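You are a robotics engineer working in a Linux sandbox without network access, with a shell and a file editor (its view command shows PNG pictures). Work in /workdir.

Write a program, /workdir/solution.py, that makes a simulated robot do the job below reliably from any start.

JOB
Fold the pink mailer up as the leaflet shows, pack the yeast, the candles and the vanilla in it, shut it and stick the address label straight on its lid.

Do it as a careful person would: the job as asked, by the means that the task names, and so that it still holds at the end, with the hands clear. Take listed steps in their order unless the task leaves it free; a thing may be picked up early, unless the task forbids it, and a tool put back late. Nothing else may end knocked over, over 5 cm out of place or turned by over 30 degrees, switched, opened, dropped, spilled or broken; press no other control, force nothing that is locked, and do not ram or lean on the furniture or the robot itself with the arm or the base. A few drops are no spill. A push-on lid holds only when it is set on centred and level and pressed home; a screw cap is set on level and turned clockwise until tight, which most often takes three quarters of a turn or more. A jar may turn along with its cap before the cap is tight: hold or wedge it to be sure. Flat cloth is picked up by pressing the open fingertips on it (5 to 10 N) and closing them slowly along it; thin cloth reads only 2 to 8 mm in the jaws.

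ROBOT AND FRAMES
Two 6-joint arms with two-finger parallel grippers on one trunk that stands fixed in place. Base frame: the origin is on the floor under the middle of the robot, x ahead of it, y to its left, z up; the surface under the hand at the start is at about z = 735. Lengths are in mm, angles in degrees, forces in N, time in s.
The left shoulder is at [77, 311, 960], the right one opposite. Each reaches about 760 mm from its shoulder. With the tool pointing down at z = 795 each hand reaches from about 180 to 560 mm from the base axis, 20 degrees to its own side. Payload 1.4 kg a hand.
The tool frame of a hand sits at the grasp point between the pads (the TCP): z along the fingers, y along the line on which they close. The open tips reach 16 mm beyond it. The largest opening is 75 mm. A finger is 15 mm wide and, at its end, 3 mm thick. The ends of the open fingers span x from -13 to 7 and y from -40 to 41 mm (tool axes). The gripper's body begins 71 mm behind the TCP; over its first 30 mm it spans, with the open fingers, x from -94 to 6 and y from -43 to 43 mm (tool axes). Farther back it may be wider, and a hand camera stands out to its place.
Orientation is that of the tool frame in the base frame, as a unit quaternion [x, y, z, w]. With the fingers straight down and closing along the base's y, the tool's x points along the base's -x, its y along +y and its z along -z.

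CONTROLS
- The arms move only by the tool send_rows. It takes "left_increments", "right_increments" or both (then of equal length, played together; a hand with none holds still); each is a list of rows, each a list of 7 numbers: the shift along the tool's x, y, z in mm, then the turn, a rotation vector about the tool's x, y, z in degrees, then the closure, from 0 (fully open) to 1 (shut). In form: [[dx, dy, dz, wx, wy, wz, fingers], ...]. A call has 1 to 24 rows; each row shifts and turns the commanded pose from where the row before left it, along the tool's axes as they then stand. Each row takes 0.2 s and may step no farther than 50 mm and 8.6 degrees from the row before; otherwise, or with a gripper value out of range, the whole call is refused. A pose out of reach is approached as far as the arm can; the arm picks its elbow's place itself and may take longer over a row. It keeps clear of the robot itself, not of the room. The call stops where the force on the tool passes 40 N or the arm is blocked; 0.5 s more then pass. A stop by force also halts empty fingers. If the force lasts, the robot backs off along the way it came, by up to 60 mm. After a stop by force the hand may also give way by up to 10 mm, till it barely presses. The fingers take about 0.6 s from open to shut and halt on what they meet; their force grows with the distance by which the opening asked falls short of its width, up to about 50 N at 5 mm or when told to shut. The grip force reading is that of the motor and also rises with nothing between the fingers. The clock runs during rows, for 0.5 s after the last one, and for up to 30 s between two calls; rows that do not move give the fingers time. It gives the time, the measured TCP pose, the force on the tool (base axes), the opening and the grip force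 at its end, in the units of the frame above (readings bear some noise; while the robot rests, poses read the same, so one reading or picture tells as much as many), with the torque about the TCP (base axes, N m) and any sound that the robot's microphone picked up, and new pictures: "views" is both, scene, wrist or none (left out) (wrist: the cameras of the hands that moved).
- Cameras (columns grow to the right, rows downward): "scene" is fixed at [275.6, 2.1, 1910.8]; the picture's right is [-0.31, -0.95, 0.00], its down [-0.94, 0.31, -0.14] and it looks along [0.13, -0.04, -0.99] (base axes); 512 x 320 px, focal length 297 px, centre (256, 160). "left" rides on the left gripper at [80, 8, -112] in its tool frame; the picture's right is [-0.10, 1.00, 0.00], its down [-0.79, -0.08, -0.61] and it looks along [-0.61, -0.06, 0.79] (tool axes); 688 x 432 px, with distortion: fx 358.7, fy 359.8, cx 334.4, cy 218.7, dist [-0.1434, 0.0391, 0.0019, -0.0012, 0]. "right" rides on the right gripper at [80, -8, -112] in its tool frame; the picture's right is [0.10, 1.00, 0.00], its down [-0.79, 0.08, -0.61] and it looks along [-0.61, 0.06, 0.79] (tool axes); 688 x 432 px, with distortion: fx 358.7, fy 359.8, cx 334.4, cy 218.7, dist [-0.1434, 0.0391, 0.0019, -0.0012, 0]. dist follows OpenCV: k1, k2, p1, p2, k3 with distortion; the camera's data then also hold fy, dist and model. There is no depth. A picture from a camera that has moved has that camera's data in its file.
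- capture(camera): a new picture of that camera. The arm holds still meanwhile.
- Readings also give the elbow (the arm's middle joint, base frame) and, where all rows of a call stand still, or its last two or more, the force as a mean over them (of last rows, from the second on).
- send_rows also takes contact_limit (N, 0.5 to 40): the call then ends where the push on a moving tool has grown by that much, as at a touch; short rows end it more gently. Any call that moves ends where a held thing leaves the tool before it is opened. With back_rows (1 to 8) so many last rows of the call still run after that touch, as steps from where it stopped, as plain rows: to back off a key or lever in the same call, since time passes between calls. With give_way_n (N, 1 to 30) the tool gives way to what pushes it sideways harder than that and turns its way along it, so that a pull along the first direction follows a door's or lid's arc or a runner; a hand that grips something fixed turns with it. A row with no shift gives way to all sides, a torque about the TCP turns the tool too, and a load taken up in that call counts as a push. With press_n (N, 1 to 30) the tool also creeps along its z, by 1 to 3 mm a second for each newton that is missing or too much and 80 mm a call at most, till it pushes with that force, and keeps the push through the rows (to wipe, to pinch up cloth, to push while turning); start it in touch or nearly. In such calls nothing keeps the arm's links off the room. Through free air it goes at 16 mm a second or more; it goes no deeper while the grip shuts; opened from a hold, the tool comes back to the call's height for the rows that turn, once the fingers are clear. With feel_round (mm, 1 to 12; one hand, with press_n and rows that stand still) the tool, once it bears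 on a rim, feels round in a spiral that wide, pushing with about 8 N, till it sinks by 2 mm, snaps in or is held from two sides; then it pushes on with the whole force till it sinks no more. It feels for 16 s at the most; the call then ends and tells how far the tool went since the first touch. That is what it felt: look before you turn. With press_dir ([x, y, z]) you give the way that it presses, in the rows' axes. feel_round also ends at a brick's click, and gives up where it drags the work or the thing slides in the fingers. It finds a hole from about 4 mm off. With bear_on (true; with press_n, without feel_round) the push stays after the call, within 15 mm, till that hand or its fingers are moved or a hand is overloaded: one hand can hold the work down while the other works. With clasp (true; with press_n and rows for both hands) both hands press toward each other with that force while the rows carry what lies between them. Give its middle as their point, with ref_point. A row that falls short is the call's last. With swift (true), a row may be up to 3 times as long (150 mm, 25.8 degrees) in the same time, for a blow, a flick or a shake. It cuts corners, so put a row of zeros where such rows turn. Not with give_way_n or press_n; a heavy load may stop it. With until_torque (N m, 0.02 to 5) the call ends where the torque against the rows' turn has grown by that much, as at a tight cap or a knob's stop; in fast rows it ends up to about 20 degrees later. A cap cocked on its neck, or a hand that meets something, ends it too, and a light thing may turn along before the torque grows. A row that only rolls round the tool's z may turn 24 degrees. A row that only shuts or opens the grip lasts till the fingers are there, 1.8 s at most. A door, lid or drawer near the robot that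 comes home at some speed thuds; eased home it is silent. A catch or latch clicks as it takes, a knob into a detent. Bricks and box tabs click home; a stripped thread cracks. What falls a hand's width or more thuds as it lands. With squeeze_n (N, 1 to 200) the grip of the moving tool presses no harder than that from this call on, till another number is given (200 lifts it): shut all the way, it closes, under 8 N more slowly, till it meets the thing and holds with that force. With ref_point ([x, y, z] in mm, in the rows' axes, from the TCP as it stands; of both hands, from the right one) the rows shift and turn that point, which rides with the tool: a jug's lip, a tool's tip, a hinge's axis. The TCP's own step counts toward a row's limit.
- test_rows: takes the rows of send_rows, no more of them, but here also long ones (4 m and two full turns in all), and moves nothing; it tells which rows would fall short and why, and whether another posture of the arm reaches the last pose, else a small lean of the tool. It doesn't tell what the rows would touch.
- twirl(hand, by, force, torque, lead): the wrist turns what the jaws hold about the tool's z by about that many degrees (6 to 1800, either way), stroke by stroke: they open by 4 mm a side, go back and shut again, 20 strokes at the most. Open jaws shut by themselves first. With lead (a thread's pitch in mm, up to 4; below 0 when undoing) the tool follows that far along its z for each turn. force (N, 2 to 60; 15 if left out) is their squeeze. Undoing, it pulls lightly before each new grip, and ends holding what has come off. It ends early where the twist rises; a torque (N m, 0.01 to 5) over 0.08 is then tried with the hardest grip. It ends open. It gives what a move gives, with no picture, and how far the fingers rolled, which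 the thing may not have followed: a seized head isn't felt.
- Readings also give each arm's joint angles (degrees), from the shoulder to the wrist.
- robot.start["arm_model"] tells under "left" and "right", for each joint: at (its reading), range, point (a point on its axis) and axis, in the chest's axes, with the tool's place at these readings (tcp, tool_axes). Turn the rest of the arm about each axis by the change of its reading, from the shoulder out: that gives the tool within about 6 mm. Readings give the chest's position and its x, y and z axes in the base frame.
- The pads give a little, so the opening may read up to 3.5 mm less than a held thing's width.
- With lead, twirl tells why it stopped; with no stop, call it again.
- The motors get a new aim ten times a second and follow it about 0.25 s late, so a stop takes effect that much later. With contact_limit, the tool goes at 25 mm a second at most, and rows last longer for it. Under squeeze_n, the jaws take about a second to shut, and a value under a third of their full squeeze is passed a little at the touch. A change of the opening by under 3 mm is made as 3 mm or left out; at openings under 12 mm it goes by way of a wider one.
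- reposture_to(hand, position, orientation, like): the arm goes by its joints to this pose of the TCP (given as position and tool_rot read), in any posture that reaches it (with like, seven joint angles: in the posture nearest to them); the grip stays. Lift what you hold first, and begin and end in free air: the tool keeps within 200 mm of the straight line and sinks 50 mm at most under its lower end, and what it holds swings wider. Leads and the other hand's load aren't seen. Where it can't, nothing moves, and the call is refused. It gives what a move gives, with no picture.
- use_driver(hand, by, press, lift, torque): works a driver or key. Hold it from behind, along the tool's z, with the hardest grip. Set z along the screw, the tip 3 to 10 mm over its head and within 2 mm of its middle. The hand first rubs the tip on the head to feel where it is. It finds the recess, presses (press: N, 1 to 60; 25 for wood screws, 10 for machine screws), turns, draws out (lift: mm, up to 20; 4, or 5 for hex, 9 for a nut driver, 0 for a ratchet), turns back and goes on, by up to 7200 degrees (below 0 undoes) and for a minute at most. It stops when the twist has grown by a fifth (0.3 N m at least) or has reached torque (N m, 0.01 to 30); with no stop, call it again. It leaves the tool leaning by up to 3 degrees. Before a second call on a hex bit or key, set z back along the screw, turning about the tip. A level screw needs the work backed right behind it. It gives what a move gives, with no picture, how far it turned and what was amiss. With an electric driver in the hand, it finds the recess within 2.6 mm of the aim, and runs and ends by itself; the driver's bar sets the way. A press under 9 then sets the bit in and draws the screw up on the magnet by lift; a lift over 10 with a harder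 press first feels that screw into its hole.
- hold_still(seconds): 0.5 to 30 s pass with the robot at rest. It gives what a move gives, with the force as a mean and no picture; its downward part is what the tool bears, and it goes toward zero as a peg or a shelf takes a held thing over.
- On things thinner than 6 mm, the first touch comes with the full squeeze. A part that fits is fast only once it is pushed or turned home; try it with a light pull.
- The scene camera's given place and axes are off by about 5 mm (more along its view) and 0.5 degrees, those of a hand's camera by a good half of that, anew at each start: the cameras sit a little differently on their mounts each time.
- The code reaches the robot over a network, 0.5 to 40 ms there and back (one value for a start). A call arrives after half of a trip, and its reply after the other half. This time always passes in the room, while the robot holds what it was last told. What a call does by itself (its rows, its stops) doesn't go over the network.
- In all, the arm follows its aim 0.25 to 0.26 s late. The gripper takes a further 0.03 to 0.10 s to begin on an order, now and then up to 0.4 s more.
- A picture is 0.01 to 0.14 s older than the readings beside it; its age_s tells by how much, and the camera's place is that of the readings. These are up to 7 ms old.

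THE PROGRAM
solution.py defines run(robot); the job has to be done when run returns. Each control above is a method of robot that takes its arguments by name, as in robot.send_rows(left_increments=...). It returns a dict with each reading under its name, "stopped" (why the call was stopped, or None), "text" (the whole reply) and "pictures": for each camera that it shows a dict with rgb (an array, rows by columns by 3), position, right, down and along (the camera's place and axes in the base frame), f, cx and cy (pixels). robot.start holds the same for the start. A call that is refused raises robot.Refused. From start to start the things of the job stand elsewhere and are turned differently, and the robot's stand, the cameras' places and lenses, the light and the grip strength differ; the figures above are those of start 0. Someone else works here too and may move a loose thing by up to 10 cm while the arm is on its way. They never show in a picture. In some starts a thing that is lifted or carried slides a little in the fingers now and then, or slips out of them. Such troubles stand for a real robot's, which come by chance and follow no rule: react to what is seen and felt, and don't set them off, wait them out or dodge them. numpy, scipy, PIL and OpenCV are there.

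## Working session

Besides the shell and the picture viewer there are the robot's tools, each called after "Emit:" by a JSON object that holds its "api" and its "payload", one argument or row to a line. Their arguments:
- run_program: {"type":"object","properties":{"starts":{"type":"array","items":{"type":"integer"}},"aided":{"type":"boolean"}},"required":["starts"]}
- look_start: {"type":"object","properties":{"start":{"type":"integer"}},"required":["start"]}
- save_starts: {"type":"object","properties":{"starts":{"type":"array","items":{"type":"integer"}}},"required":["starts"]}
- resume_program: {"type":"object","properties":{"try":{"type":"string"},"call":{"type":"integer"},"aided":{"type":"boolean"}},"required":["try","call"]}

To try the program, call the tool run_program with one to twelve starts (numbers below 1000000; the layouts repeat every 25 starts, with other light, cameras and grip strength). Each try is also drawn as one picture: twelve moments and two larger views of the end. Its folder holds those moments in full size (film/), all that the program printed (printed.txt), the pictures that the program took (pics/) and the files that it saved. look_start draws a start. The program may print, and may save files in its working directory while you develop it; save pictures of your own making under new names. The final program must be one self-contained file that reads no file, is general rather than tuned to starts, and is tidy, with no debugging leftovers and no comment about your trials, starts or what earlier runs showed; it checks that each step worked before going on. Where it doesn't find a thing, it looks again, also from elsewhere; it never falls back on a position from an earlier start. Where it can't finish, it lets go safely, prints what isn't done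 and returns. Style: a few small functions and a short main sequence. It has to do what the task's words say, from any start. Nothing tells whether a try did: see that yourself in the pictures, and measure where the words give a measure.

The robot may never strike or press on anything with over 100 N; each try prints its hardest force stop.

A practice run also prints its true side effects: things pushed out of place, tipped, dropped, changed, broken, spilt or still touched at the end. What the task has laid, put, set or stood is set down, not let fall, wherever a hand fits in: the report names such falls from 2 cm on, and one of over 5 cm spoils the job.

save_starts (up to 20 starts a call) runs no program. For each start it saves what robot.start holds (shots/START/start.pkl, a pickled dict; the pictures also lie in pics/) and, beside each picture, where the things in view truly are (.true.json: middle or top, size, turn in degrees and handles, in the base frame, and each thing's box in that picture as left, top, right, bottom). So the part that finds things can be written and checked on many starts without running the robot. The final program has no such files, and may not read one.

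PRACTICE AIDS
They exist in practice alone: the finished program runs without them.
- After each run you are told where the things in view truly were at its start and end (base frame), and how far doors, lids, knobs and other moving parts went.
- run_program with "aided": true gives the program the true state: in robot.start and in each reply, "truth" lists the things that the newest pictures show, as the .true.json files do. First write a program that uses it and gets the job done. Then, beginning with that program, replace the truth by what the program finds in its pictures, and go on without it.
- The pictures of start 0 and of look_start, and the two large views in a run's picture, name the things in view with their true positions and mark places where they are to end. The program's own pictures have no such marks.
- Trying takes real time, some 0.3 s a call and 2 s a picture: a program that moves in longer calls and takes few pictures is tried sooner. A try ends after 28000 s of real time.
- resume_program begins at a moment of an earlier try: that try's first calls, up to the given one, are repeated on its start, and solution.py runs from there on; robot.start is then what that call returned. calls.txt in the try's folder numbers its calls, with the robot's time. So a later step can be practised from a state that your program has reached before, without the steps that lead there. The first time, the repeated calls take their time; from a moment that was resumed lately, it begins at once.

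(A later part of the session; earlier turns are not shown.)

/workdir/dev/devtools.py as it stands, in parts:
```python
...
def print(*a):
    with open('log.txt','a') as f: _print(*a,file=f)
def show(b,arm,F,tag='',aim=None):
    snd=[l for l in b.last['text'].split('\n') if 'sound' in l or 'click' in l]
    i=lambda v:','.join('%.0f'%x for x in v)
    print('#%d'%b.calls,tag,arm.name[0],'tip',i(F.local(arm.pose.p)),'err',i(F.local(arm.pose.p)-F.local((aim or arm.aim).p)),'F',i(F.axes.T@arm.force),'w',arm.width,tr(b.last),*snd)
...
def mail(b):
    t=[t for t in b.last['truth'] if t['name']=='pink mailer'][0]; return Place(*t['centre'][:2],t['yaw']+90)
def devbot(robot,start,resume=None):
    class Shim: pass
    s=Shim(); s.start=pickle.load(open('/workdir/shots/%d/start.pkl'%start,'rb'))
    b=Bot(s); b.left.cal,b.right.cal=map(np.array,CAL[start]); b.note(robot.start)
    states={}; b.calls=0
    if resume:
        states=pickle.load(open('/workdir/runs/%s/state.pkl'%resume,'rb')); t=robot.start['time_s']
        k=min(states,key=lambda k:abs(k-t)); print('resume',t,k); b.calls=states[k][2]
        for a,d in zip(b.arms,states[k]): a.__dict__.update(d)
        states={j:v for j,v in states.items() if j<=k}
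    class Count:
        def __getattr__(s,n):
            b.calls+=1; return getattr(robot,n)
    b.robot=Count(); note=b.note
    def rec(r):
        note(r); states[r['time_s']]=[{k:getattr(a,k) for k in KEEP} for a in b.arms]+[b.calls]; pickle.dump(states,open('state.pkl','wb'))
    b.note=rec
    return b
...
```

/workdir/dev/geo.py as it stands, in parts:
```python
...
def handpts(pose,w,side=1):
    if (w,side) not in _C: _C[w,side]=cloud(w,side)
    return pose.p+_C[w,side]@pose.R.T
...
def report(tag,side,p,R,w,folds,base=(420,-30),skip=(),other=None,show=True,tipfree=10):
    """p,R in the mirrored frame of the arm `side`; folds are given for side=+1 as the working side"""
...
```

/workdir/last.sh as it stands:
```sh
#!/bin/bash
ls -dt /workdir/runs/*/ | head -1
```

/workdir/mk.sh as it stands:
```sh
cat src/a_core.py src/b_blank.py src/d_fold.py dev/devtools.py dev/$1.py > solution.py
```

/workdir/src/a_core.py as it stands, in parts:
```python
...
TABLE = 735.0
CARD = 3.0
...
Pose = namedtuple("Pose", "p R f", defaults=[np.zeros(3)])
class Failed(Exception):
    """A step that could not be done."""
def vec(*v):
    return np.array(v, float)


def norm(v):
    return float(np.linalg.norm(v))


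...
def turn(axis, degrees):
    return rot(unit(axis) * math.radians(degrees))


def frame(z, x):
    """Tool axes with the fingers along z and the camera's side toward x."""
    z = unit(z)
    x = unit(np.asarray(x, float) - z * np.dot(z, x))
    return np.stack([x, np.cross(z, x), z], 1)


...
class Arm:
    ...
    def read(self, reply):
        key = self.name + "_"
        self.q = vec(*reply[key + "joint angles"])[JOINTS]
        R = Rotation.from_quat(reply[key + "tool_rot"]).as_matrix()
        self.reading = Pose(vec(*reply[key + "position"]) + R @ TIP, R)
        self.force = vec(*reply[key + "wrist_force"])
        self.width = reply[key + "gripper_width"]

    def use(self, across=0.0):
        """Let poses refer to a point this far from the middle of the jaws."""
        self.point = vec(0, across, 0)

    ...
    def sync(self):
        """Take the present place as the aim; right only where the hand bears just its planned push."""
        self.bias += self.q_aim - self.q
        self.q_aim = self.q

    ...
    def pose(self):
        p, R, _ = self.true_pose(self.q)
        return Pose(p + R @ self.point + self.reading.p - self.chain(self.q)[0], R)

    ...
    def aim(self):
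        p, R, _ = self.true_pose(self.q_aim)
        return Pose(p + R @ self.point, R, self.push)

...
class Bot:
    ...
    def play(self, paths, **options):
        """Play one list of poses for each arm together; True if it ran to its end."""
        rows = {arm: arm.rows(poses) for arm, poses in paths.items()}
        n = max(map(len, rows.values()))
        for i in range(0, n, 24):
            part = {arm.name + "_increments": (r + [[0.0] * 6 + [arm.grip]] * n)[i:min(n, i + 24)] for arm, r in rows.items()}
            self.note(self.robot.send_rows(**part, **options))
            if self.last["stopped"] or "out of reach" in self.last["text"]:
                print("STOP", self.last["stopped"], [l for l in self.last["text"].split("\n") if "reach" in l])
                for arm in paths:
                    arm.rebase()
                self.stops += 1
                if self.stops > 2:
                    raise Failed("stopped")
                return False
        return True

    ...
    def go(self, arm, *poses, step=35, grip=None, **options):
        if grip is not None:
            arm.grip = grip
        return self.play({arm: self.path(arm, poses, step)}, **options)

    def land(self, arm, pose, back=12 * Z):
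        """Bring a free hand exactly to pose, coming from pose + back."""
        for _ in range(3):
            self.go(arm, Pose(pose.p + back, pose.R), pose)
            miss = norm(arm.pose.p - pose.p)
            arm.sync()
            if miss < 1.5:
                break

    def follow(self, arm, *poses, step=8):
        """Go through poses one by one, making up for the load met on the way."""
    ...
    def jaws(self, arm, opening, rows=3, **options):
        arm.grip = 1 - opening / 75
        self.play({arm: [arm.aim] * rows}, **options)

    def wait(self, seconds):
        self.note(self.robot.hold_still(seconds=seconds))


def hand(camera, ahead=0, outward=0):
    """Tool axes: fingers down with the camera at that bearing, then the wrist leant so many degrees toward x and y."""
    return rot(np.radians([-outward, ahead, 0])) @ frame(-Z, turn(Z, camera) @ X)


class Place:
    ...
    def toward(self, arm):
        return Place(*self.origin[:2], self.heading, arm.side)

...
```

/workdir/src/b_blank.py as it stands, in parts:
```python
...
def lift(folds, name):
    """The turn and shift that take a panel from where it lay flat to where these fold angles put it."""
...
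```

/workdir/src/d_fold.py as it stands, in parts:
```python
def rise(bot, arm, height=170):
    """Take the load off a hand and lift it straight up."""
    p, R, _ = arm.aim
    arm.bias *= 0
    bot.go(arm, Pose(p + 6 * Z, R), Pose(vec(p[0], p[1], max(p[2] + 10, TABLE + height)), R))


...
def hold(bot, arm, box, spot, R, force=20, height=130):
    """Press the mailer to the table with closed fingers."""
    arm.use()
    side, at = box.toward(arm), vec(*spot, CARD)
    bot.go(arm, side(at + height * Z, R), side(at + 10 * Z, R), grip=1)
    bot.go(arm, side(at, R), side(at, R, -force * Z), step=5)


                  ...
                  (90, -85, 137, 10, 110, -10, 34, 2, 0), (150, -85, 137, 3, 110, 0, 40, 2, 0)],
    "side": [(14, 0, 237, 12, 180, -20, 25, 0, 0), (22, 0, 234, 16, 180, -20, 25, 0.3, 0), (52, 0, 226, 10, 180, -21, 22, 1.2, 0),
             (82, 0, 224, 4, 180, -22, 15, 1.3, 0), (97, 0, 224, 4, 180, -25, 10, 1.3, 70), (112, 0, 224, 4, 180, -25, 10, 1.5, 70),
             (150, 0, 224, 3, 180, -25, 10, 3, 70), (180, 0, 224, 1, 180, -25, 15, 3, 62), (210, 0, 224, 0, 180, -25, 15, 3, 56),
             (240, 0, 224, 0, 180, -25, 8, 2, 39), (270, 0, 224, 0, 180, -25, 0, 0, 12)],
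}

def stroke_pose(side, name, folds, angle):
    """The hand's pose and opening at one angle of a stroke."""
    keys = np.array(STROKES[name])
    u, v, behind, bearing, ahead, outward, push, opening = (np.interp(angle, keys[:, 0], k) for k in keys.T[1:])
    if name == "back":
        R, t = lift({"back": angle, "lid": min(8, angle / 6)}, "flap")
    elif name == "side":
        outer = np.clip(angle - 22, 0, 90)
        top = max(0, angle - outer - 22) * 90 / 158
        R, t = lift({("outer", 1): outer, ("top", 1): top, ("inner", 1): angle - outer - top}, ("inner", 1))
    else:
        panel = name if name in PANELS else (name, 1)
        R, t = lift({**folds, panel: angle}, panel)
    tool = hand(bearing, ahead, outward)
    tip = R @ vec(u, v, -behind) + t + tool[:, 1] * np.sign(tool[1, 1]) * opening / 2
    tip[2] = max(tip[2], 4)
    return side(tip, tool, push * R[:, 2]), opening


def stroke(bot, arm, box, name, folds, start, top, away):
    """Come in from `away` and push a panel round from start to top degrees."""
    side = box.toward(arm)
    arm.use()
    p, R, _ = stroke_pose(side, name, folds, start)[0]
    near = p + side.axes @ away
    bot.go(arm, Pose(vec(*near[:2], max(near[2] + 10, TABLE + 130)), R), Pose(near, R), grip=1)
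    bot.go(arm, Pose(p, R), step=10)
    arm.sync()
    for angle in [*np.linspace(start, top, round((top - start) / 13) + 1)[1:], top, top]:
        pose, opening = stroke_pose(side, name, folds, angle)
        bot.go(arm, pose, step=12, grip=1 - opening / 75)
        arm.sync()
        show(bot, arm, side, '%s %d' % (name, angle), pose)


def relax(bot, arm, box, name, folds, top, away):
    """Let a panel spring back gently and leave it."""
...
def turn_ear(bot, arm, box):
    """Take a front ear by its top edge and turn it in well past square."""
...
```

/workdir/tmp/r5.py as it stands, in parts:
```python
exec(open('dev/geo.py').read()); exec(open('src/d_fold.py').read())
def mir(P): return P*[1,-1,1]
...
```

```bash
cd /workdir && cat $(./last.sh)/log.txt
```

```text
resume 262.5 262.5
#135 gripped l tip -59,118,52 err -2,1,-3 F -1,1,0 w 2.5 M421,-37,737 y4 t0 B=64 F=84 eLB=78 eLF=18
#136 ear 80 l tip -43,99,54 err -1,-0,-0 F -2,0,1 w 2.5 M421,-37,736 y4 t0 B=64 F=84 eLB=78 eLF=79
#137 ear 110 l tip -43,86,54 err -1,-0,-0 F -2,1,3 w 2.5 M421,-37,736 y4 t0 B=64 F=84 eLB=78 eLF=109
#138 ear 140 l tip -50,76,54 err 0,0,0 F -0,-1,3 w 2.5 M421,-37,736 y4 t0 B=64 F=84 eLB=78 eLF=139
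#139 ear 146 l tip -53,73,54 err -0,-0,0 F -1,0,-0 w 2.5 M421,-37,736 y4 t0 B=64 F=84 Ri=21 eLB=78 eLF=145
#143 ear left l tip -52,98,152 err -1,0,-2 F 1,1,-2 w 21.4 M422,-37,736 y4 t0 B=64 F=79 Ri=21 eLB=78 eLF=84
#146 side 26 l tip 0,234,19 err 0,-0,-0 F 1,0,-1 w 0.0 M422,-37,736 y4 t0 B=64 F=79 Li=24 Ri=21
#147 side 39 l tip 1,219,50 err 1,-3,1 F 1,1,-1 w 0.0 M422,-37,736 y4 t0 B=64 F=79 Li=32 Lo=8 Lt=6 Ri=21
#148 side 52 l tip 0,203,73 err 0,-1,-1 F 0,1,-2 w 0.0 M422,-37,736 y4 t0 B=64 F=79 Li=37 Lo=17 Lt=9 eLF=84
#149 side 65 l tip 0,184,97 err 0,1,1 F -2,1,-2 w 0.0 M422,-37,736 y4 t0 B=64 F=79 Li=37 Lo=29 Lt=9 eLF=84
#150 side 78 l tip -0,157,113 err -0,-0,0 F -2,2,0 w 0.0 M422,-37,736 y4 t0 B=64 F=79 Li=40 Lo=41 Lt=10 eLF=84
#151 side 90 l tip 1,150,118 err 0,-0,-0 F -2,3,-0 w 41.4 M422,-37,736 y4 t0 B=64 F=79 Li=41 Lo=55 Lt=11 eLF=84
#152 side 103 l tip 1,136,121 err -0,-1,0 F -2,3,-0 w 70.4 M422,-37,736 y4 t0 B=64 F=79 Li=39 Lo=69 Lt=10 eLF=84
#153 side 116 l tip 1,112,118 err -0,-3,-0 F -2,2,1 w 70.4 M422,-37,736 y4 t0 B=64 Li=39 Lo=80 Lt=10 eLB=85 eLF=87
#154 side 129 l tip 1,101,115 err -0,-3,2 F -1,3,1 w 70.4 M422,-37,736 y4 t0 B=64 Li=39 Lo=85 Lt=10 eLB=87 eLF=88
#155 side 142 l tip 1,94,106 err -1,-0,0 F -1,2,1 w 70.4 M422,-37,736 y4 t0 B=64 Li=42 Lo=90 Lt=11 eLB=91 eLF=90
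#156 side 154 l tip 1,87,94 err -1,2,-2 F -0,-0,3 w 70.4 M422,-37,736 y4 t0 B=64 Li=54 Lo=90 Lt=13 eLB=91 eLF=90
#157 side 167 l tip 1,82,81 err -1,4,-3 F 0,-1,2 w 65.5 M422,-37,736 y4 t0 B=64 Li=70 Lo=90 Lt=13 eLB=91 eLF=90
#158 side 180 l tip 2,81,66 err 1,7,-4 F 1,-1,3 w 61.6 M422,-37,736 y4 t0 B=64 Li=86 Lo=90 Lt=14 eLB=92 eLF=90
#159 side 193 l tip -0,77,56 err -2,4,-3 F 0,1,2 w 58.5 M422,-37,736 y4 t0 B=64 Li=100 Lo=90 Lt=13 eLB=91 eLF=90
#160 side 206 l tip 3,73,49 err 1,-1,2 F 0,-1,4 w 56.0 M422,-37,736 y4 t0 F=79 Li=106 Lo=90 Lt=11 eLB=90 eLF=90
#161 side 218 l tip 1,73,48 err -0,-4,10 F -4,2,7 w 52.6 M422,-37,736 y4 t0 F=79 Li=109 Lo=90 Lt=10 eLB=90 eLF=90
#162 side 231 l tip 1,74,47 err 0,-6,16 F -5,7,17 w 48.6 M422,-37,736 y4 t0 F=79 Li=109 Lo=90 Lt=12 eLB=90 eLF=90
#163 side 244 l tip 2,76,46 err 2,-10,20 F -11,11,27 w 46.1 M422,-37,736 y4 t0 B=64 Li=110 Lo=90 Lt=12 eLB=90 eLF=91
#164 side 257 l tip 1,78,40 err 0,-13,17 F -13,14,32 w 45.0 M422,-37,736 y3 t0 F=79 Li=110 Lo=91 Lt=14 eLB=91 eLF=93
STOP stopped in row 3 (left hand): the force on the tool passed its limit at 45 N (the readings are from after the stop); the commanded pose is now the measured one []
#165 side 270 l tip 6,66,59 err 6,-30,39 F 0,1,6 w 36.2 M428,-52,737 y2 t0 B=64 F=79 Li=107 Lo=90 Lt=13 eLB=90 eLF=90
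#166 side 270 l tip 25,55,69 err 25,-41,49 F -9,2,25 w 12.2 M442,-75,736 y0 t0 B=65 F=79 Li=104 Lo=92 Lt=7 eLB=96 eLF=102
#167 side 270 l tip 23,57,59 err 23,-38,39 F -12,-0,34 w 13.1 M442,-75,736 y0 t0 B=65 F=79 Li=106 Lo=93 Lt=8 eLB=97 eLF=106
```

```bash
cd /workdir
python3 - <<'E'
s=open('src/d_fold.py').read()
a=s.index('    "side": [');b=s.index('}\n',a)
s=s[:a]+'''    "side": [(14, 0, 237, 12, 180, -20, 25, 0, 0), (22, 0, 234, 16, 180, -20, 25, 0.3, 0), (52, 0, 226, 10, 180, -21, 22, 1.2, 0),
             (82, 0, 224, 4, 180, -22, 15, 1.3, 0), (97, 0, 224, 4, 180, -25, 10, 1.3, 70), (112, 0, 224, 4, 180, -25, 10, 1.5, 70),
             (150, 0, 223, 3, 180, -25, 10, 3, 70), (180, 0, 222, 1, 180, -25, 8, 3.5, 70), (213, 0, 222, 0, 180, -25, 4, 5, 58),
             (240, 0, 224, 0, 180, -25, 0, 4, 42), (255, 0, 224, 0, 180, -25, -2, 2, 29), (270, 0, 224, 0, 180, -25, -2, 0, 14)],
'''+s[b:]
s=s.replace('''        outer = np.clip(angle - 22, 0, 90)
        top = max(0, angle - outer - 22) * 90 / 158
''','''        outer = np.interp(angle, (22, 52, 140), (0, 15, 90))
        top = np.interp(angle, (22, 52, 213, 270), (0, 9, 13, 70))
''')
s=s.replace('''        bot.go(arm, pose, step=12, grip=1 - opening / 75)
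        arm.sync()
        show(bot, arm, side, '%s %d' % (name, angle), pose)
''','''        for _ in range(3):
            bot.go(arm, pose, step=12, grip=1 - opening / 75, squeeze_n=10)
            miss = norm(arm.pose.p - pose.p)
            arm.sync()
            show(bot, arm, side, '%s %d' % (name, angle), pose)
            if miss < 6:
                break
''')
open('src/d_fold.py','w').write(s)
E
cat > dev/e14.py <<'E'
def run(robot):
    b=devbot(robot,17,resume='030_start17'); L,R=b.arms
    M=mail(b)
    stroke(b,L,M,'side',{},14,270,vec(0,25,0))
    b.jaws(L,0,squeeze_n=25); show(b,L,M,'pinch')
    b.wait(2); show(b,L,M,'pinch')
    L.bias*=0
    b.jaws(L,40,squeeze_n=200); show(b,L,M,'open'); b.wait(2); show(b,L,M,'open')
E
sh mk.sh e14
```

```text
(no output)
```

Emit:
{"api": "resume_program", "payload": {
  "try": "030_start17",
  "call": 143,
  "aided": true
}}

```text
start 17: the program ran to its end; ended at 342 s after 37 calls; force stops 1, the hardest at 52 N; side effects: none; picture: runs/031_start17/film.png
truly, at the start (base frame, mm): pink mailer middle [386.0, -38.0, 736.0], turned -91.0 degrees; yeast middle [507.0, 184.0, 745.0], turned 140.0 degrees; pink mailer inside top [390.0, -38.0, 738.0], turned -91.0 degrees; candles middle [479.0, 285.0, 744.0], turned 82.0 degrees; vanilla middle [474.0, 392.0, 744.0], turned 102.0 degrees; address label middle [432.0, -404.0, 810.0], turned -98.0 degrees; pink mailer left inner wall middle [389.0, 170.0, 736.0], turned to 0.0 degrees (shut 90.0, open 0.0); pink mailer left wall top middle [388.0, 133.0, 736.0], turned to 0.0 degrees (shut 90.0, open 0.0); pink mailer left outer wall middle [388.0, 95.0, 736.0], turned to 0.0 degrees (shut 90.0, open 0.0); pink mailer left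 front ear middle [293.0, 86.0, 736.0], turned to -0.0 degrees (shut 90.0, open 0.0); pink mailer left back ear middle [482.0, 83.0, 736.0], turned to 0.0 degrees (shut 90.0, open 0.0); label feeder middle [472.0, -409.0, 772.0], turned -98.0 degrees; pink mailer left lid wing middle [578.0, 72.0, 736.0], turned to 0.0 degrees (shut 90.0, open 0.0); pink mailer front wall middle [290.0, -37.0, 736.0], turned to 0.0 degrees (shut 90.0, open 0.0); pink mailer back wall middle [482.0, -40.0, 736.0], turned to -0.0 degrees (shut 90.0, open 0.0); pink mailer right inner wall middle [383.0, -246.0, 736.0], turned to 0.0 degrees (shut 90.0, open 0.0)
truly, at the end (base frame, mm): pink mailer middle [426.0, -65.0, 736.0], turned -89.0 degrees; yeast middle [512.0, 185.0, 745.0], turned 141.0 degrees; pink mailer inside top [430.0, -65.0, 738.0], turned -89.0 degrees; candles middle [479.0, 285.0, 744.0], turned 82.0 degrees; vanilla middle [474.0, 392.0, 744.0], turned 102.0 degrees; address label middle [432.0, -404.0, 810.0], turned -98.0 degrees; pink mailer left outer wall middle [423.0, 68.0, 737.0], turned to 0.3 degrees (shut 90.0, open 0.0); pink mailer left front ear middle [380.0, 40.0, 775.0], turned to 67.3 degrees (shut 90.0, open 0.0); pink mailer left wall top middle [423.0, 106.0, 737.0], turned to 1.2 degrees (shut 90.0, open 0.0); pink mailer left back ear middle [476.0, 37.0, 778.0], turned to 77.8 degrees (shut 90.0, open 0.0); pink mailer left inner wall middle [422.0, 140.0, 751.0], turned to 21.9 degrees (shut 90.0, open 0.0); pink mailer back wall middle [503.0, -63.0, 768.0], turned to 63.9 degrees (shut 90.0, open 0.0); pink mailer right outer wall middle [428.0, -198.0, 737.0], turned to 0.0 degrees (shut 90.0, open 0.0); pink mailer front wall middle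 [357.0, -66.0, 770.0], turned to 77.0 degrees (shut 90.0, open 0.0); pink mailer right back ear middle [505.0, -186.0, 766.0], turned to -1.3 degrees (shut 90.0, open 0.0); pink mailer right front ear middle [359.0, -189.0, 769.0], turned to -1.2 degrees (shut 90.0, open 0.0)
truly, parts that move: pink mailer left inner wall turns from 90 (shut) to 0 (open) degrees: 0 at the start, 0 to 23.5 on the way, 21.9 at the end; pink mailer left wall top turns from 90 (shut) to 0 (open) degrees: 0 at the start, 0 to 2 on the way, 1.2 at the end; pink mailer left outer wall turns from 90 (shut) to 0 (open) degrees: 0 at the start, 0 to 3.2 on the way, 0.3 at the end; pink mailer left front ear turns from 90 (shut) to 0 (open) degrees: -0 at the start, -1.2 to 145.2 on the way, 67.3 at the end; pink mailer left back ear turns from 90 (shut) to 0 (open) degrees: 0 at the start, 0 to 78 on the way, 77.8 at the end; pink mailer left lid wing turns from 90 (shut) to 0 (open) degrees: 0 at the start, 0 to 0 on the way, -0 at the end; pink mailer front wall turns from 90 (shut) to 0 (open) degrees: 0 at the start, 0 to 83.9 on the way, 77 at the end; pink mailer back wall turns from 90 (shut) to 0 (open) degrees: -0 at the start, -0 to 64.1 on the way, 63.9 at the end
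```

```bash
cd /workdir && cat $(./last.sh)/log.txt | tail -n +8
```

```text
#151 side 65 l tip -2,195,78 err -2,-0,-1 F 0,1,-0 w 0.0 M430,-73,736 y3 t0 B=64 F=79 Li=22 eLB=78 eLF=84
#152 side 78 l tip -1,173,96 err -1,-2,-1 F -2,1,-1 w 0.0 M430,-73,736 y3 t0 B=64 F=79 Li=22 eLB=78 eLF=84
#153 side 90 l tip -0,173,104 err -1,0,-1 F 1,-1,-1 w 40.7 M430,-73,736 y3 t0 B=64 F=79 Li=22 eLB=78 eLF=84
#154 side 103 l tip 0,165,111 err -1,1,0 F -1,0,-1 w 69.7 M430,-73,736 y3 t0 B=64 F=79 Li=22 eLB=78 eLF=84
#155 side 116 l tip -0,140,112 err -1,0,-3 F -3,2,1 w 69.7 M430,-73,736 y3 t0 B=64 F=79 Li=22 eLB=78 eLF=84
#156 side 129 l tip 0,117,110 err -1,1,-2 F -2,2,-0 w 69.7 M430,-73,736 y3 t0 B=64 F=79 Li=22 eLB=78 eLF=84
#157 side 142 l tip 1,97,103 err -0,2,-3 F -2,2,1 w 69.7 M430,-73,736 y3 t0 B=64 F=79 Li=22 eLB=78 eLF=84
#158 side 154 l tip -0,93,93 err -1,4,-3 F -2,2,0 w 69.7 M430,-73,736 y3 t0 B=64 F=79 Li=22 eLB=78 eLF=84
#159 side 167 l tip -2,91,81 err -3,6,-4 F -1,2,-0 w 69.7 M430,-73,736 y3 t0 B=64 F=79 Li=22 eLB=78 eLF=84
#160 side 167 l tip 2,83,87 err 1,-1,2 F 2,-2,0 w 69.7 M430,-73,736 y3 t0 B=64 F=79 Li=22 eLB=78 eLF=84
#161 side 180 l tip -0,89,73 err -1,6,-2 F 1,-1,1 w 69.7 M430,-73,736 y3 t0 B=64 F=79 Li=22 eLB=78 eLF=84
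#162 side 180 l tip 0,84,73 err -1,1,-2 F -2,1,1 w 69.7 M430,-73,736 y3 t0 B=64 F=79 Li=22 eLB=78 eLF=84
#163 side 193 l tip -2,91,62 err -2,9,-3 F -1,2,0 w 65.7 M430,-73,736 y3 t0 B=64 F=79 Li=22 eLB=78 eLF=84
#164 side 193 l tip 2,80,66 err 1,-2,2 F 1,-0,-2 w 65.7 M430,-73,736 y3 t0 B=64 F=79 Li=22 eLB=78 eLF=84
#165 side 206 l tip 2,88,54 err 2,5,-2 F -0,1,1 w 61.7 M430,-73,736 y3 t0 B=64 F=79 Li=22 eLB=78 eLF=84
#166 side 218 l tip 0,91,44 err -0,7,-2 F -2,2,1 w 54.7 M430,-72,736 y3 t0 B=64 F=79 Li=22 eLB=78 eLF=80
#167 side 218 l tip -3,85,45 err -3,0,-1 F -1,1,-1 w 54.7 M430,-72,736 y3 t0 B=64 F=79 Li=22 eLB=78 eLF=80
#168 side 231 l tip 5,86,42 err 5,-0,4 F -2,2,-0 w 48.8 M430,-72,736 y3 t0 B=64 F=79 Li=22 eLB=78 eLF=80
#169 side 231 l tip -1,88,37 err -1,2,-1 F 0,-1,1 w 48.8 M430,-72,736 y3 t0 B=64 F=79 Li=22 eLB=78 eLF=79
#170 side 244 l tip 2,86,36 err 2,-3,5 F -1,2,0 w 39.8 M430,-72,736 y3 t0 B=64 F=79 Li=22 eLB=78 eLF=76
#171 side 257 l tip 8,83,33 err 8,-10,7 F 0,-1,2 w 27.7 M430,-72,736 y3 t0 B=64 F=79 Li=22 eLB=78 eLF=76
#172 side 257 l tip -1,88,26 err -1,-5,-1 F -1,2,0 w 27.7 M430,-72,736 y3 t0 B=64 F=79 Li=22 eLB=78 eLF=69
#173 side 270 l tip 4,84,26 err 5,-13,3 F 1,-1,-1 w 15.7 M430,-72,736 y3 t0 B=64 F=79 Li=22 eLB=78 eLF=68
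#174 side 270 l tip -0,94,25 err -0,-3,2 F 1,-2,-2 w 15.7 M430,-71,736 y2 t0 B=64 F=78 Li=22 eLB=78 eLF=59
#175 side 270 l tip -0,95,24 err 0,-1,1 F -1,2,-0 w 15.7 M430,-71,736 y2 t0 B=64 F=78 Li=22 eLB=78 eLF=59
#176 side 270 l tip 1,96,23 err 1,-1,0 F -0,0,1 w 15.7 M430,-71,736 y2 t0 B=64 F=78 Li=22 eLB=78 eLF=59
#177 pinch l tip 3,96,24 err 3,-1,1 F -2,1,-0 w 1.6 M426,-65,737 y1 t0 B=64 F=77 Li=22 eLB=78 eLF=62
#178 pinch l tip 3,96,24 err 3,-1,1 F -1,1,1 w 1.6 M426,-65,737 y1 t0 B=64 F=77 Li=22 eLB=78 eLF=63
#179 open l tip 4,101,16 err 3,4,-7 F -1,1,1 w 39.6 M426,-65,736 y1 t0 B=64 F=77 Li=22 eLB=78 eLF=67
#180 open l tip 4,101,16 err 3,4,-7 F -0,0,1 w 39.6 M426,-65,736 y1 t0 B=64 F=77 Li=22 eLB=78 eLF=67
```

```bash
cd /workdir && cat $(./last.sh)/log.txt | head -7 | cut -c1-220; head -7 runs/030_start17/log.txt | tail -1;  sed -n 140,148p runs/030_start17/calls.txt | cut -c1-100
```

```text
resume 299.3 299.3
STOP stopped in row 10 (left hand): the force on the tool passed its limit at 52 N (the readings are from after the stop); the commanded pose is now the measured one []
#146 side 26 l tip 17,196,27 err 17,-38,10 F -1,1,-1 w 0.0 M431,-72,737 y2 t0 B=64 F=79 Li=24 Lo=3 Lt=2 eLB=78 eLF=84
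#147 side 26 l tip -4,234,10 err -4,-0,-6 F 1,-1,0 w 0.0 M430,-73,736 y3 t0 B=64 F=79 Li=22 eLB=78 eLF=84
#148 side 26 l tip 1,235,16 err 1,1,-1 F 1,-1,-2 w 0.0 M430,-73,736 y3 t0 B=64 F=79 Li=22 eLB=78 eLF=84
#149 side 39 l tip 0,221,40 err 0,-3,2 F 1,1,-1 w 0.0 M430,-73,736 y3 t0 B=64 F=79 Li=22 eLB=78 eLF=84
#150 side 52 l tip -2,209,56 err -2,-3,-0 F 1,0,-0 w 0.0 M430,-73,736 y3 t0 B=64 F=79 Li=22 eLB=78 eLF=84
#143 ear left l tip -52,98,152 err -1,0,-2 F 1,1,-2 w 21.4 M422,-37,736 y4 t0 B=64 F=79 Ri=21 eLB=78 eLF=84
140 293.6 s hold_still
141 296.6 s send_rows
142 298.0 s send_rows
143 299.3 s send_rows
144 301.7 s send_rows
145 302.8 s send_rows
146 303.8 s send_rows
147 304.9 s send_rows
148 306.1 s send_rows
```

```bash
cd /workdir && python3 - <<'E'
s=open('src/d_fold.py').read()
s=s.replace("tip[2] = max(tip[2], 4)","tip[2] = max(tip[2], 8)")
s=s.replace('''    bot.go(arm, Pose(vec(*near[:2], max(near[2] + 10, TABLE + 130)), R), Pose(near, R), grip=1)
    bot.go(arm, Pose(p, R), step=10)
''','''    bot.go(arm, Pose(vec(*near[:2], max(near[2] + 10, TABLE + 130)), R), grip=1)
    bot.go(arm, Pose(near + 25 * Z, R))
    bot.go(arm, Pose(near, R), Pose(p, R), step=9)
''')
open('src/d_fold.py','w').write(s)
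s=open('src/a_core.py').read()
s=s.replace("if self.stops > 2:","if self.stops > 0:")
open('src/a_core.py','w').write(s)
E
sh mk.sh e14
```

```text
(no output)
```

Emit:
{"api": "resume_program", "payload": {
  "try": "030_start17",
  "call": 143,
  "aided": true
}}

```text
start 17: the program crashed; ended at 304 s after 3 calls; force stops 1, the hardest at 46 N; side effects: none; picture: runs/032_start17/film.png
truly, at the start (base frame, mm): pink mailer middle [386.0, -38.0, 736.0], turned -91.0 degrees; yeast middle [507.0, 184.0, 745.0], turned 140.0 degrees; pink mailer inside top [390.0, -38.0, 738.0], turned -91.0 degrees; candles middle [479.0, 285.0, 744.0], turned 82.0 degrees; vanilla middle [474.0, 392.0, 744.0], turned 102.0 degrees; address label middle [432.0, -404.0, 810.0], turned -98.0 degrees; pink mailer left inner wall middle [389.0, 170.0, 736.0], turned to 0.0 degrees (shut 90.0, open 0.0); pink mailer left wall top middle [388.0, 133.0, 736.0], turned to 0.0 degrees (shut 90.0, open 0.0); pink mailer left outer wall middle [388.0, 95.0, 736.0], turned to 0.0 degrees (shut 90.0, open 0.0); pink mailer left front ear middle [293.0, 86.0, 736.0], turned to -0.0 degrees (shut 90.0, open 0.0); pink mailer left back ear middle [482.0, 83.0, 736.0], turned to 0.0 degrees (shut 90.0, open 0.0); label feeder middle [472.0, -409.0, 772.0], turned -98.0 degrees; pink mailer left lid wing middle [578.0, 72.0, 736.0], turned to 0.0 degrees (shut 90.0, open 0.0); pink mailer front wall middle [290.0, -37.0, 736.0], turned to 0.0 degrees (shut 90.0, open 0.0); pink mailer back wall middle [482.0, -40.0, 736.0], turned to -0.0 degrees (shut 90.0, open 0.0); pink mailer right inner wall middle [383.0, -246.0, 736.0], turned to 0.0 degrees (shut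 90.0, open 0.0)
truly, at the end (base frame, mm): pink mailer middle [422.0, -36.0, 737.0], turned -86.0 degrees; yeast middle [511.0, 185.0, 745.0], turned 140.0 degrees; pink mailer inside top [426.0, -35.0, 738.0], turned -86.0 degrees; candles middle [479.0, 285.0, 744.0], turned 82.0 degrees; vanilla middle [474.0, 392.0, 744.0], turned 102.0 degrees; address label middle [432.0, -404.0, 810.0], turned -98.0 degrees; pink mailer right outer wall middle [430.0, -168.0, 737.0], turned to 0.1 degrees (shut 90.0, open 0.0); pink mailer left inner wall middle [408.0, 170.0, 749.0], turned to 20.6 degrees (shut 90.0, open 0.0); pink mailer right back ear middle [506.0, -153.0, 766.0], turned to -1.3 degrees (shut 90.0, open 0.0); pink mailer right front ear middle [362.0, -162.0, 769.0], turned to -1.2 degrees (shut 90.0, open 0.0); pink mailer right wall top middle [433.0, -206.0, 737.0], turned to 0.3 degrees (shut 90.0, open 0.0); pink mailer back wall middle [498.0, -31.0, 768.0], turned to 64.1 degrees (shut 90.0, open 0.0); pink mailer front wall middle [354.0, -40.0, 770.0], turned to 79.4 degrees (shut 90.0, open 0.0); pink mailer left wall top middle [411.0, 135.0, 737.0], turned to 1.2 degrees (shut 90.0, open 0.0); pink mailer right inner wall middle [435.0, -241.0, 749.0], turned to 20.8 degrees (shut 90.0, open 0.0); pink mailer right lid wing middle [546.0, -141.0, 853.0], turned to -0.0 degrees (shut 90.0, open 0.0)
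truly, parts that move: pink mailer left inner wall turns from 90 (shut) to 0 (open) degrees: 0 at the start, 0 to 20.6 on the way, 20.6 at the end; pink mailer left wall top turns from 90 (shut) to 0 (open) degrees: 0 at the start, 0 to 1.2 on the way, 1.2 at the end; pink mailer left outer wall turns from 90 (shut) to 0 (open) degrees: 0 at the start, 0 to 0 on the way, 0 at the end; pink mailer left front ear turns from 90 (shut) to 0 (open) degrees: -0 at the start, -0 to 84.2 on the way, 84.2 at the end; pink mailer left back ear turns from 90 (shut) to 0 (open) degrees: 0 at the start, 0 to 78 on the way, 78 at the end; pink mailer left lid wing turns from 90 (shut) to 0 (open) degrees: 0 at the start, 0 to 0 on the way, 0 at the end; pink mailer front wall turns from 90 (shut) to 0 (open) degrees: 0 at the start, 0 to 79.4 on the way, 79.4 at the end; pink mailer back wall turns from 90 (shut) to 0 (open) degrees: -0 at the start, -0 to 64.1 on the way, 64.1 at the end
Traceback (most recent call last):
  File "solution.py", line 496, in run
    stroke(b,L,M,'side',{},14,270,vec(0,25,0))
    ~~~~~~^^^^^^^^^^^^^^^^^^^^^^^^^^^^^^^^^^^^
  File "solution.py", line 405, in stroke
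    bot.go(arm, Pose(near, R), Pose(p, R), step=9)
    ~~~~~~^^^^^^^^^^^^^^^^^^^^^^^^^^^^^^^^^^^^^^^^
  File "solution.py", line 219, in go
    return self.play({arm: self.path(arm, poses, step)}, **options)
           ~~~~~~~~~^^^^^^^^^^^^^^^^^^^^^^^^^^^^^^^^^^^^^^^^^^^^^^^
  File "solution.py", line 205, in play
    raise Failed("stopped")
<run_path>.Failed: stopped
```

```bash
cd /workdir && cat $(./last.sh)/log.txt | tail -n +8 | cut -c1-170
```

```text
(no output)
```

```bash
cd /workdir && cat $(./last.sh)/log.txt | cut -c1-200; ls $(./last.sh)/film; python3 - <<'E'
from PIL import Image
im=Image.open('/workdir/runs/032_start17/film.png'); print(im.size); im.crop((0,600,1280,1000)).save('/workdir/tmp/a.png')
E
```

```text
resume 299.3 299.3
STOP stopped in row 4 (left hand): the force on the tool passed its limit at 46 N (the readings are from after the stop); the commanded pose is now the measured one []
00_298s.png
01_298s.png
02_298s.png
03_298s.png
04_298s.png
05_298s.png
06_304s.png
07_304s.png
08_304s.png
09_304s.png
10_304s.png
11_304s.png
(1280, 1000)
```

View /workdir/tmp/a.png

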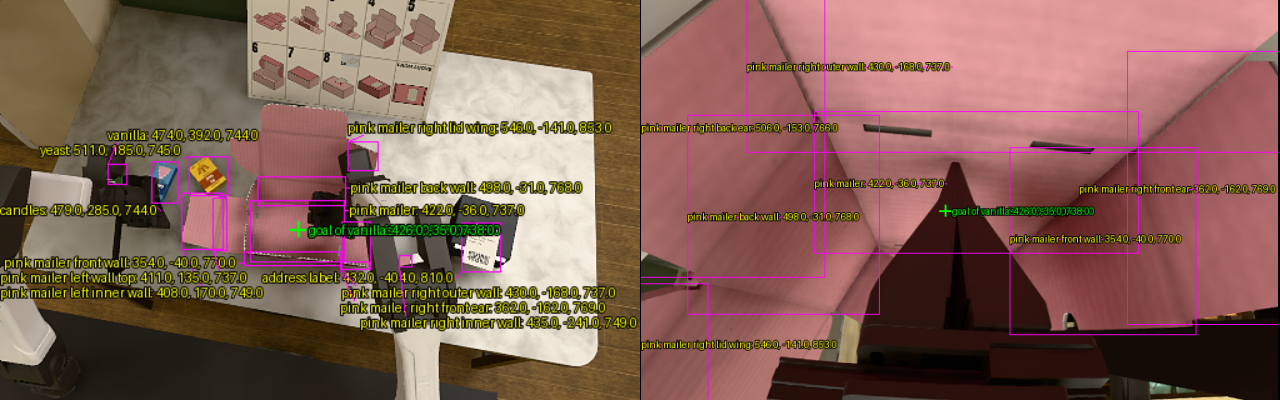

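```bash
cd /workdir && sed -i 's/{k:getattr(a,k) for k in KEEP}/{k:np.copy(getattr(a,k))[()] for k in KEEP}/' dev/devtools.py && python3 - <<'E'
s=open('dev/e14.py').read()
s=s.replace("    M=mail(b)\n","    M=mail(b); print(L.bias,R.bias); L.bias*=0\n")
open('dev/e14.py','w').write(s)
s=open('dev/devtools.py').read()
s=s.replace("a.__dict__.update(d)","a.__dict__.update({k:np.copy(v)[()] for k,v in d.items()}); a.grip=float(a.grip)")
open('dev/devtools.py','w').write(s)
E
sh mk.sh e14
```

```text
(no output)
```

Emit:
{"api": "resume_program", "payload": {
  "try": "030_start17",
  "call": 143,
  "aided": true
}}

```text
start 17: the program crashed; ended at 328 s after 28 calls; force stops 1, the hardest at 40 N; side effects: mo box left side is still touched; mo box left inner is still touched; picture: runs/033_start17/film.png
truly, at the start (base frame, mm): pink mailer middle [386.0, -38.0, 736.0], turned -91.0 degrees; yeast middle [507.0, 184.0, 745.0], turned 140.0 degrees; pink mailer inside top [390.0, -38.0, 738.0], turned -91.0 degrees; candles middle [479.0, 285.0, 744.0], turned 82.0 degrees; vanilla middle [474.0, 392.0, 744.0], turned 102.0 degrees; address label middle [432.0, -404.0, 810.0], turned -98.0 degrees; pink mailer left inner wall middle [389.0, 170.0, 736.0], turned to 0.0 degrees (shut 90.0, open 0.0); pink mailer left wall top middle [388.0, 133.0, 736.0], turned to 0.0 degrees (shut 90.0, open 0.0); pink mailer left outer wall middle [388.0, 95.0, 736.0], turned to 0.0 degrees (shut 90.0, open 0.0); pink mailer left front ear middle [293.0, 86.0, 736.0], turned to -0.0 degrees (shut 90.0, open 0.0); pink mailer left back ear middle [482.0, 83.0, 736.0], turned to 0.0 degrees (shut 90.0, open 0.0); label feeder middle [472.0,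 -409.0, 772.0], turned -98.0 degrees; pink mailer left lid wing middle [578.0, 72.0, 736.0], turned to 0.0 degrees (shut 90.0, open 0.0); pink mailer front wall middle [290.0, -37.0, 736.0], turned to 0.0 degrees (shut 90.0, open 0.0); pink mailer back wall middle [482.0, -40.0, 736.0], turned to -0.0 degrees (shut 90.0, open 0.0); pink mailer right inner wall middle [383.0, -246.0, 736.0], turned to 0.0 degrees (shut 90.0, open 0.0)
truly, at the end (base frame, mm): pink mailer middle [422.0, -41.0, 737.0], turned -86.0 degrees; yeast middle [511.0, 185.0, 745.0], turned 140.0 degrees; pink mailer inside top [426.0, -41.0, 738.0], turned -86.0 degrees; candles middle [479.0, 285.0, 744.0], turned 82.0 degrees; vanilla middle [474.0, 392.0, 744.0], turned 102.0 degrees; address label middle [432.0, -404.0, 810.0], turned -98.0 degrees; pink mailer left inner wall middle [418.0, 25.0, 797.0], turned to 107.4 degrees (shut 90.0, open 0.0); pink mailer left wall top middle [415.0, 55.0, 809.0], turned to 8.2 degrees (shut 90.0, open 0.0); pink mailer left outer wall middle [415.0, 56.0, 771.0], turned to 90.7 degrees (shut 90.0, open 0.0); pink mailer left front ear middle [375.0, 50.0, 774.0], turned to 92.4 degrees (shut 90.0, open 0.0); pink mailer left back ear middle [466.0, 56.0, 778.0], turned to 91.6 degrees (shut 90.0, open 0.0); pink mailer right outer wall middle [431.0, -174.0, 737.0], turned to 0.0 degrees (shut 90.0, open 0.0); pink mailer right back ear middle [506.0, -158.0, 766.0], turned to -1.3 degrees (shut 90.0, open 0.0); pink mailer right front ear middle [362.0, -168.0, 769.0], turned to -1.2 degrees (shut 90.0, open 0.0); pink mailer back wall middle [498.0, -36.0, 768.0], turned to 65.4 degrees (shut 90.0, open 0.0); pink mailer right wall top middle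 [434.0, -212.0, 737.0], turned to 0.3 degrees (shut 90.0, open 0.0)
truly, parts that move: pink mailer left inner wall turns from 90 (shut) to 0 (open) degrees: 0 at the start, 0 to 107.4 on the way, 107.4 at the end; pink mailer left wall top turns from 90 (shut) to 0 (open) degrees: 0 at the start, 0 to 13.2 on the way, 8.2 at the end; pink mailer left outer wall turns from 90 (shut) to 0 (open) degrees: 0 at the start, 0 to 94.7 on the way, 90.7 at the end; pink mailer left front ear turns from 90 (shut) to 0 (open) degrees: -0 at the start, -0 to 115.4 on the way, 92.4 at the end; pink mailer left back ear turns from 90 (shut) to 0 (open) degrees: 0 at the start, 0 to 103 on the way, 91.6 at the end; pink mailer left lid wing turns from 90 (shut) to 0 (open) degrees: 0 at the start, 0 to 0 on the way, 0 at the end; pink mailer front wall turns from 90 (shut) to 0 (open) degrees: 0 at the start, 0 to 79.4 on the way, 79.3 at the end; pink mailer back wall turns from 90 (shut) to 0 (open) degrees: -0 at the start, -0 to 65.8 on the way, 65.4 at the end
Traceback (most recent call last):
  File "solution.py", line 496, in run
    stroke(b,L,M,'side',{},14,270,vec(0,25,0))
    ~~~~~~^^^^^^^^^^^^^^^^^^^^^^^^^^^^^^^^^^^^
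  File "solution.py", line 410, in stroke
    bot.go(arm, pose, step=12, grip=1 - opening / 75, squeeze_n=10)
    ~~~~~~^^^^^^^^^^^^^^^^^^^^^^^^^^^^^^^^^^^^^^^^^^^^^^^^^^^^^^^^^
  File "solution.py", line 219, in go
    return self.play({arm: self.path(arm, poses, step)}, **options)
           ~~~~~~~~~^^^^^^^^^^^^^^^^^^^^^^^^^^^^^^^^^^^^^^^^^^^^^^^
  File "solution.py", line 205, in play
    raise Failed("stopped")
<run_path>.Failed: stopped
```

```bash
cd /workdir && cat $(./last.sh)/log.txt | sed '3,8d' | cut -c1-170
```

```text
resume 299.3 299.3
[ 0.4  7.4  2.1 -5.9  6.9 -0.5] [-0. -0.  0. -0. -0.  0.]
#153 side 103 l tip 1,162,112 err -0,-2,1 F -0,2,-0 w 70.4 M422,-37,736 y4 t0 B=64 F=79 Li=42 Lo=56 Lt=11 eLF=84
#154 side 116 l tip 1,140,114 err -0,-0,-0 F -2,3,1 w 70.4 M422,-37,736 y4 t0 B=64 F=79 Li=41 Lo=68 Lt=10 eLF=84
#155 side 129 l tip 1,114,112 err -0,-2,-1 F -0,2,1 w 70.4 M422,-37,736 y4 t0 B=64 Li=40 Lo=81 Lt=10 eLB=85 eLF=87
#156 side 142 l tip 2,95,104 err 0,-0,-1 F -2,2,1 w 70.4 M422,-37,736 y4 t0 B=64 Li=42 Lo=90 Lt=11 eLB=91 eLF=90
#157 side 154 l tip 2,90,97 err 0,1,1 F -2,2,2 w 70.4 M422,-37,736 y4 t0 B=64 Li=51 Lo=90 Lt=13 eLB=92 eLF=90
#158 side 167 l tip 1,85,85 err 0,1,-1 F -1,2,3 w 70.4 M422,-37,736 y4 t0 B=64 Li=66 Lo=90 Lt=13 eLB=91 eLF=90
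#159 side 180 l tip 1,88,72 err 0,5,-3 F -1,0,2 w 70.4 M422,-37,736 y4 t0 B=64 Li=87 Lo=87 Lt=13 eLB=88 eLF=89
#160 side 193 l tip 1,86,67 err 0,4,2 F -2,1,3 w 66.4 M422,-37,736 y4 t0 B=64 Li=98 Lo=88 Lt=9 eLB=92 eLF=89
#161 side 206 l tip 1,79,64 err 1,-4,9 F -1,-1,7 w 59.8 M422,-37,736 y4 t0 B=65 Li=99 Lo=92 Lt=8 eLB=98 eLF=97
#162 side 206 l tip 1,77,61 err 0,-6,6 F -2,0,11 w 59.6 M422,-37,736 y4 t0 B=65 Li=100 Lo=94 Lt=7 eLB=102 eLF=108
#163 side 206 l tip 2,79,59 err 1,-4,4 F -4,-0,13 w 59.8 M422,-37,736 y4 t0 B=65 Li=100 Lo=94 Lt=7 eLB=103 eLF=113
#164 side 218 l tip 2,76,59 err 2,-9,12 F -4,0,16 w 54.5 M422,-37,736 y4 t0 B=66 Li=100 Lo=95 Lt=8 eLB=103 eLF=115
#165 side 218 l tip 4,75,57 err 3,-10,10 F -7,0,23 w 54.5 M422,-37,736 y4 t0 B=66 Li=99 Lo=95 Lt=9 eLB=103 eLF=115
#166 side 218 l tip 2,76,54 err 2,-8,7 F -7,-0,26 w 54.5 M422,-37,736 y4 t0 B=66 Li=99 Lo=95 Lt=10 eLB=102 eLF=115
#167 side 231 l tip 2,75,48 err 2,-11,10 F -9,0,26 w 50.0 M422,-37,736 y4 t0 F=79 Li=104 Lo=94 Lt=7 eLB=99 eLF=111
#168 side 231 l tip 1,77,46 err 1,-9,8 F -9,-2,29 w 49.7 M422,-37,736 y4 t0 F=79 Li=105 Lo=94 Lt=8 eLB=99 eLF=110
#169 side 231 l tip 0,79,44 err 0,-7,6 F -10,-1,32 w 49.3 M422,-37,736 y4 t0 F=79 Li=105 Lo=94 Lt=9 eLB=98 eLF=108
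#170 side 244 l tip 1,80,43 err 1,-9,12 F -13,-1,33 w 48.1 M422,-37,736 y4 t0 F=79 Li=107 Lo=93 Lt=10 eLB=96 eLF=104
STOP stopped in row 2 (left hand): the force on the tool passed its limit at 40 N (the readings are from after the stop); the commanded pose is now the measured one []
```

```bash
cd /workdir
cat > tmp/r4.py <<'E'
exec(open('dev/geo.py').read()); exec(open('src/d_fold.py').read())
def mir(P): return P*[1,-1,1]
other=mir(handpts(Pose(vec(0,50,3),hand(90,0,35)),0))
report('holder',1,(0,50,3),hand(90,0,35),0,{'front':84,'back':78,('back ear',1):80,('front ear',1):84},(400,-30))
for e in(20,90,146):
    f={'front':84,'back':70,('back ear',1):78,('front ear',1):e}
    R,t=lift(f,('front ear',1)); R0=turn(Z,5)@frame(X,-Y)
    report('e%d'%(e),1,R@vec(-112,121,1.5)+t,R@R0,3 if e>20 else 50,f,(400,-30),skip=[('front ear',1)],other=other)
for side in (1,-1):
  for B,w,lean in((64,40,-25),(76,40,-35),(90,3,-42)):
    f={'front':84,'back':B,('back ear',1):84,('front ear',1):84}
    R,t=lift({'back':B,('back ear',1):88},('back ear',1)); p=R@vec(98,137,1.5)+t
    report('B%d %s'%(B,p.round()),side,p,hand(180,lean,0),w,f,(400,-30),skip=[('back ear',1)])
E
python3 tmp/r4.py
```

```text
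holder miss 0 q [ 32  41 107  11  61 -53] marg 58@4 wrist [400 123 965] front ear+:0 back ear+:3 base:5
e20 miss 0 q [ 34  23 118  34  98 104] marg 14@5 wrist [ 324  112 1035] front:31 back ear+:49 outer+:53
e90 miss 0 q [ 37  32 103  36  97  37] marg 52@3 wrist [ 357   65 1039] front:19 back ear+:43 base:55
e146 miss 0 q [ 45  34  99  36  93 -12] marg 51@3 wrist [ 335   23 1036] front:2 other:9 base:53
B64 [40. 96. 53.] miss 0 q [ 34  35  99  23 104  32] marg 64@3 wrist [ 378   66 1029] lid:29 wing+:29 back:36
B76 [30. 96. 47.] miss 0 q [ 38  30 114   6 111  32] marg 61@2 wrist [ 327   66 1009] lid:24 wing+:24 front ear+:27
B90 [20. 96. 38.] miss 0 q [ 41  29 123  -7 116  33] marg 52@2 wrist [290  66 986] front ear+:5 lid:10 wing+:10
B64 [40. 96. 53.] miss 0 q [ 27  29 109  17 101  25] marg 65@2 wrist [ 378 -126 1029] lid:29 wing+:29 back:36
B76 [30. 96. 47.] miss 0 q [ 30  24 124  -1 107  25] marg 51@2 wrist [ 327 -126 1009] lid:24 wing+:24 front ear+:27
B90 [20. 96. 38.] miss 0 q [ 33  24 133 -15 111  25] marg 41@2 wrist [ 290 -126  986] front ear+:5 lid:10 wing+:10
```

```bash
cd /workdir && cat >> src/d_fold.py <<'E'


def anchor(bot, arm, box, back):
    """Pull the back wall upright by one of its ears, and hold the mailer down by it."""
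    side = box.toward(arm)

    def at(wall, ear, above=0, press=0):
        R, t = lift({"back": wall, ("back ear", 1): ear}, ("back ear", 1))
        tool = hand(180, 48 - wall, 0)
        return side(R @ vec(98, 136, CARD / 2) + t - above * tool[:, 2], tool, -press * Z)

    arm.use()
    bot.go(arm, at(back, 78, 110), grip=0.35)
    bot.land(arm, at(back, 78), 35 * Z)
    bot.jaws(arm, 0, squeeze_n=40)
    show(bot, arm, side, 'gripped')
    bot.go(arm, at(90, 88, press=4), at(91, 88, press=14), step=4)
    show(bot, arm, side, 'anchored')
E
cat > dev/e14.py <<'E'
def run(robot):
    b=devbot(robot,17,resume='030_start17'); L,R=b.arms
    L.bias*=0; M=mail(b)
    rise(b,R,200); b.go(R,Pose(vec(400,-260,930),R.aim.R))
    hold(b,L,M,(0,10),hand(90,0,30),height=170)
    F={'back':70,'front':78}
    stroke(b,R,M,'back ear',F,-15,145,vec(5,45,35)); b.wait(4); relax(b,R,M,'back ear',F,145,vec(0,30,40)); rise(b,R)
    rise(b,L); anchor(b,L,mail(b),68)
    turn_ear(b,R,mail(b))
    M=mail(b)
    stroke(b,R,M,'side',{},14,270,vec(0,25,0))
    b.jaws(R,0,squeeze_n=25); show(b,R,M,'pinch')
    b.wait(2); show(b,R,M,'pinch')
    R.bias*=0
    b.jaws(R,40,squeeze_n=200); show(b,R,M,'open'); b.wait(2); show(b,R,M,'open')
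E
python3 - <<'E'
s=open('/workdir/src/d_fold.py').read()
s=s.replace("""            if miss < 6:
                break
""","""            if miss < 6:
                break
        else:
            raise Failed(f"the {name} does not fold on")
""")
open('/workdir/src/d_fold.py','w').write(s)
E
sh mk.sh e14
```

```text
(no output)
```

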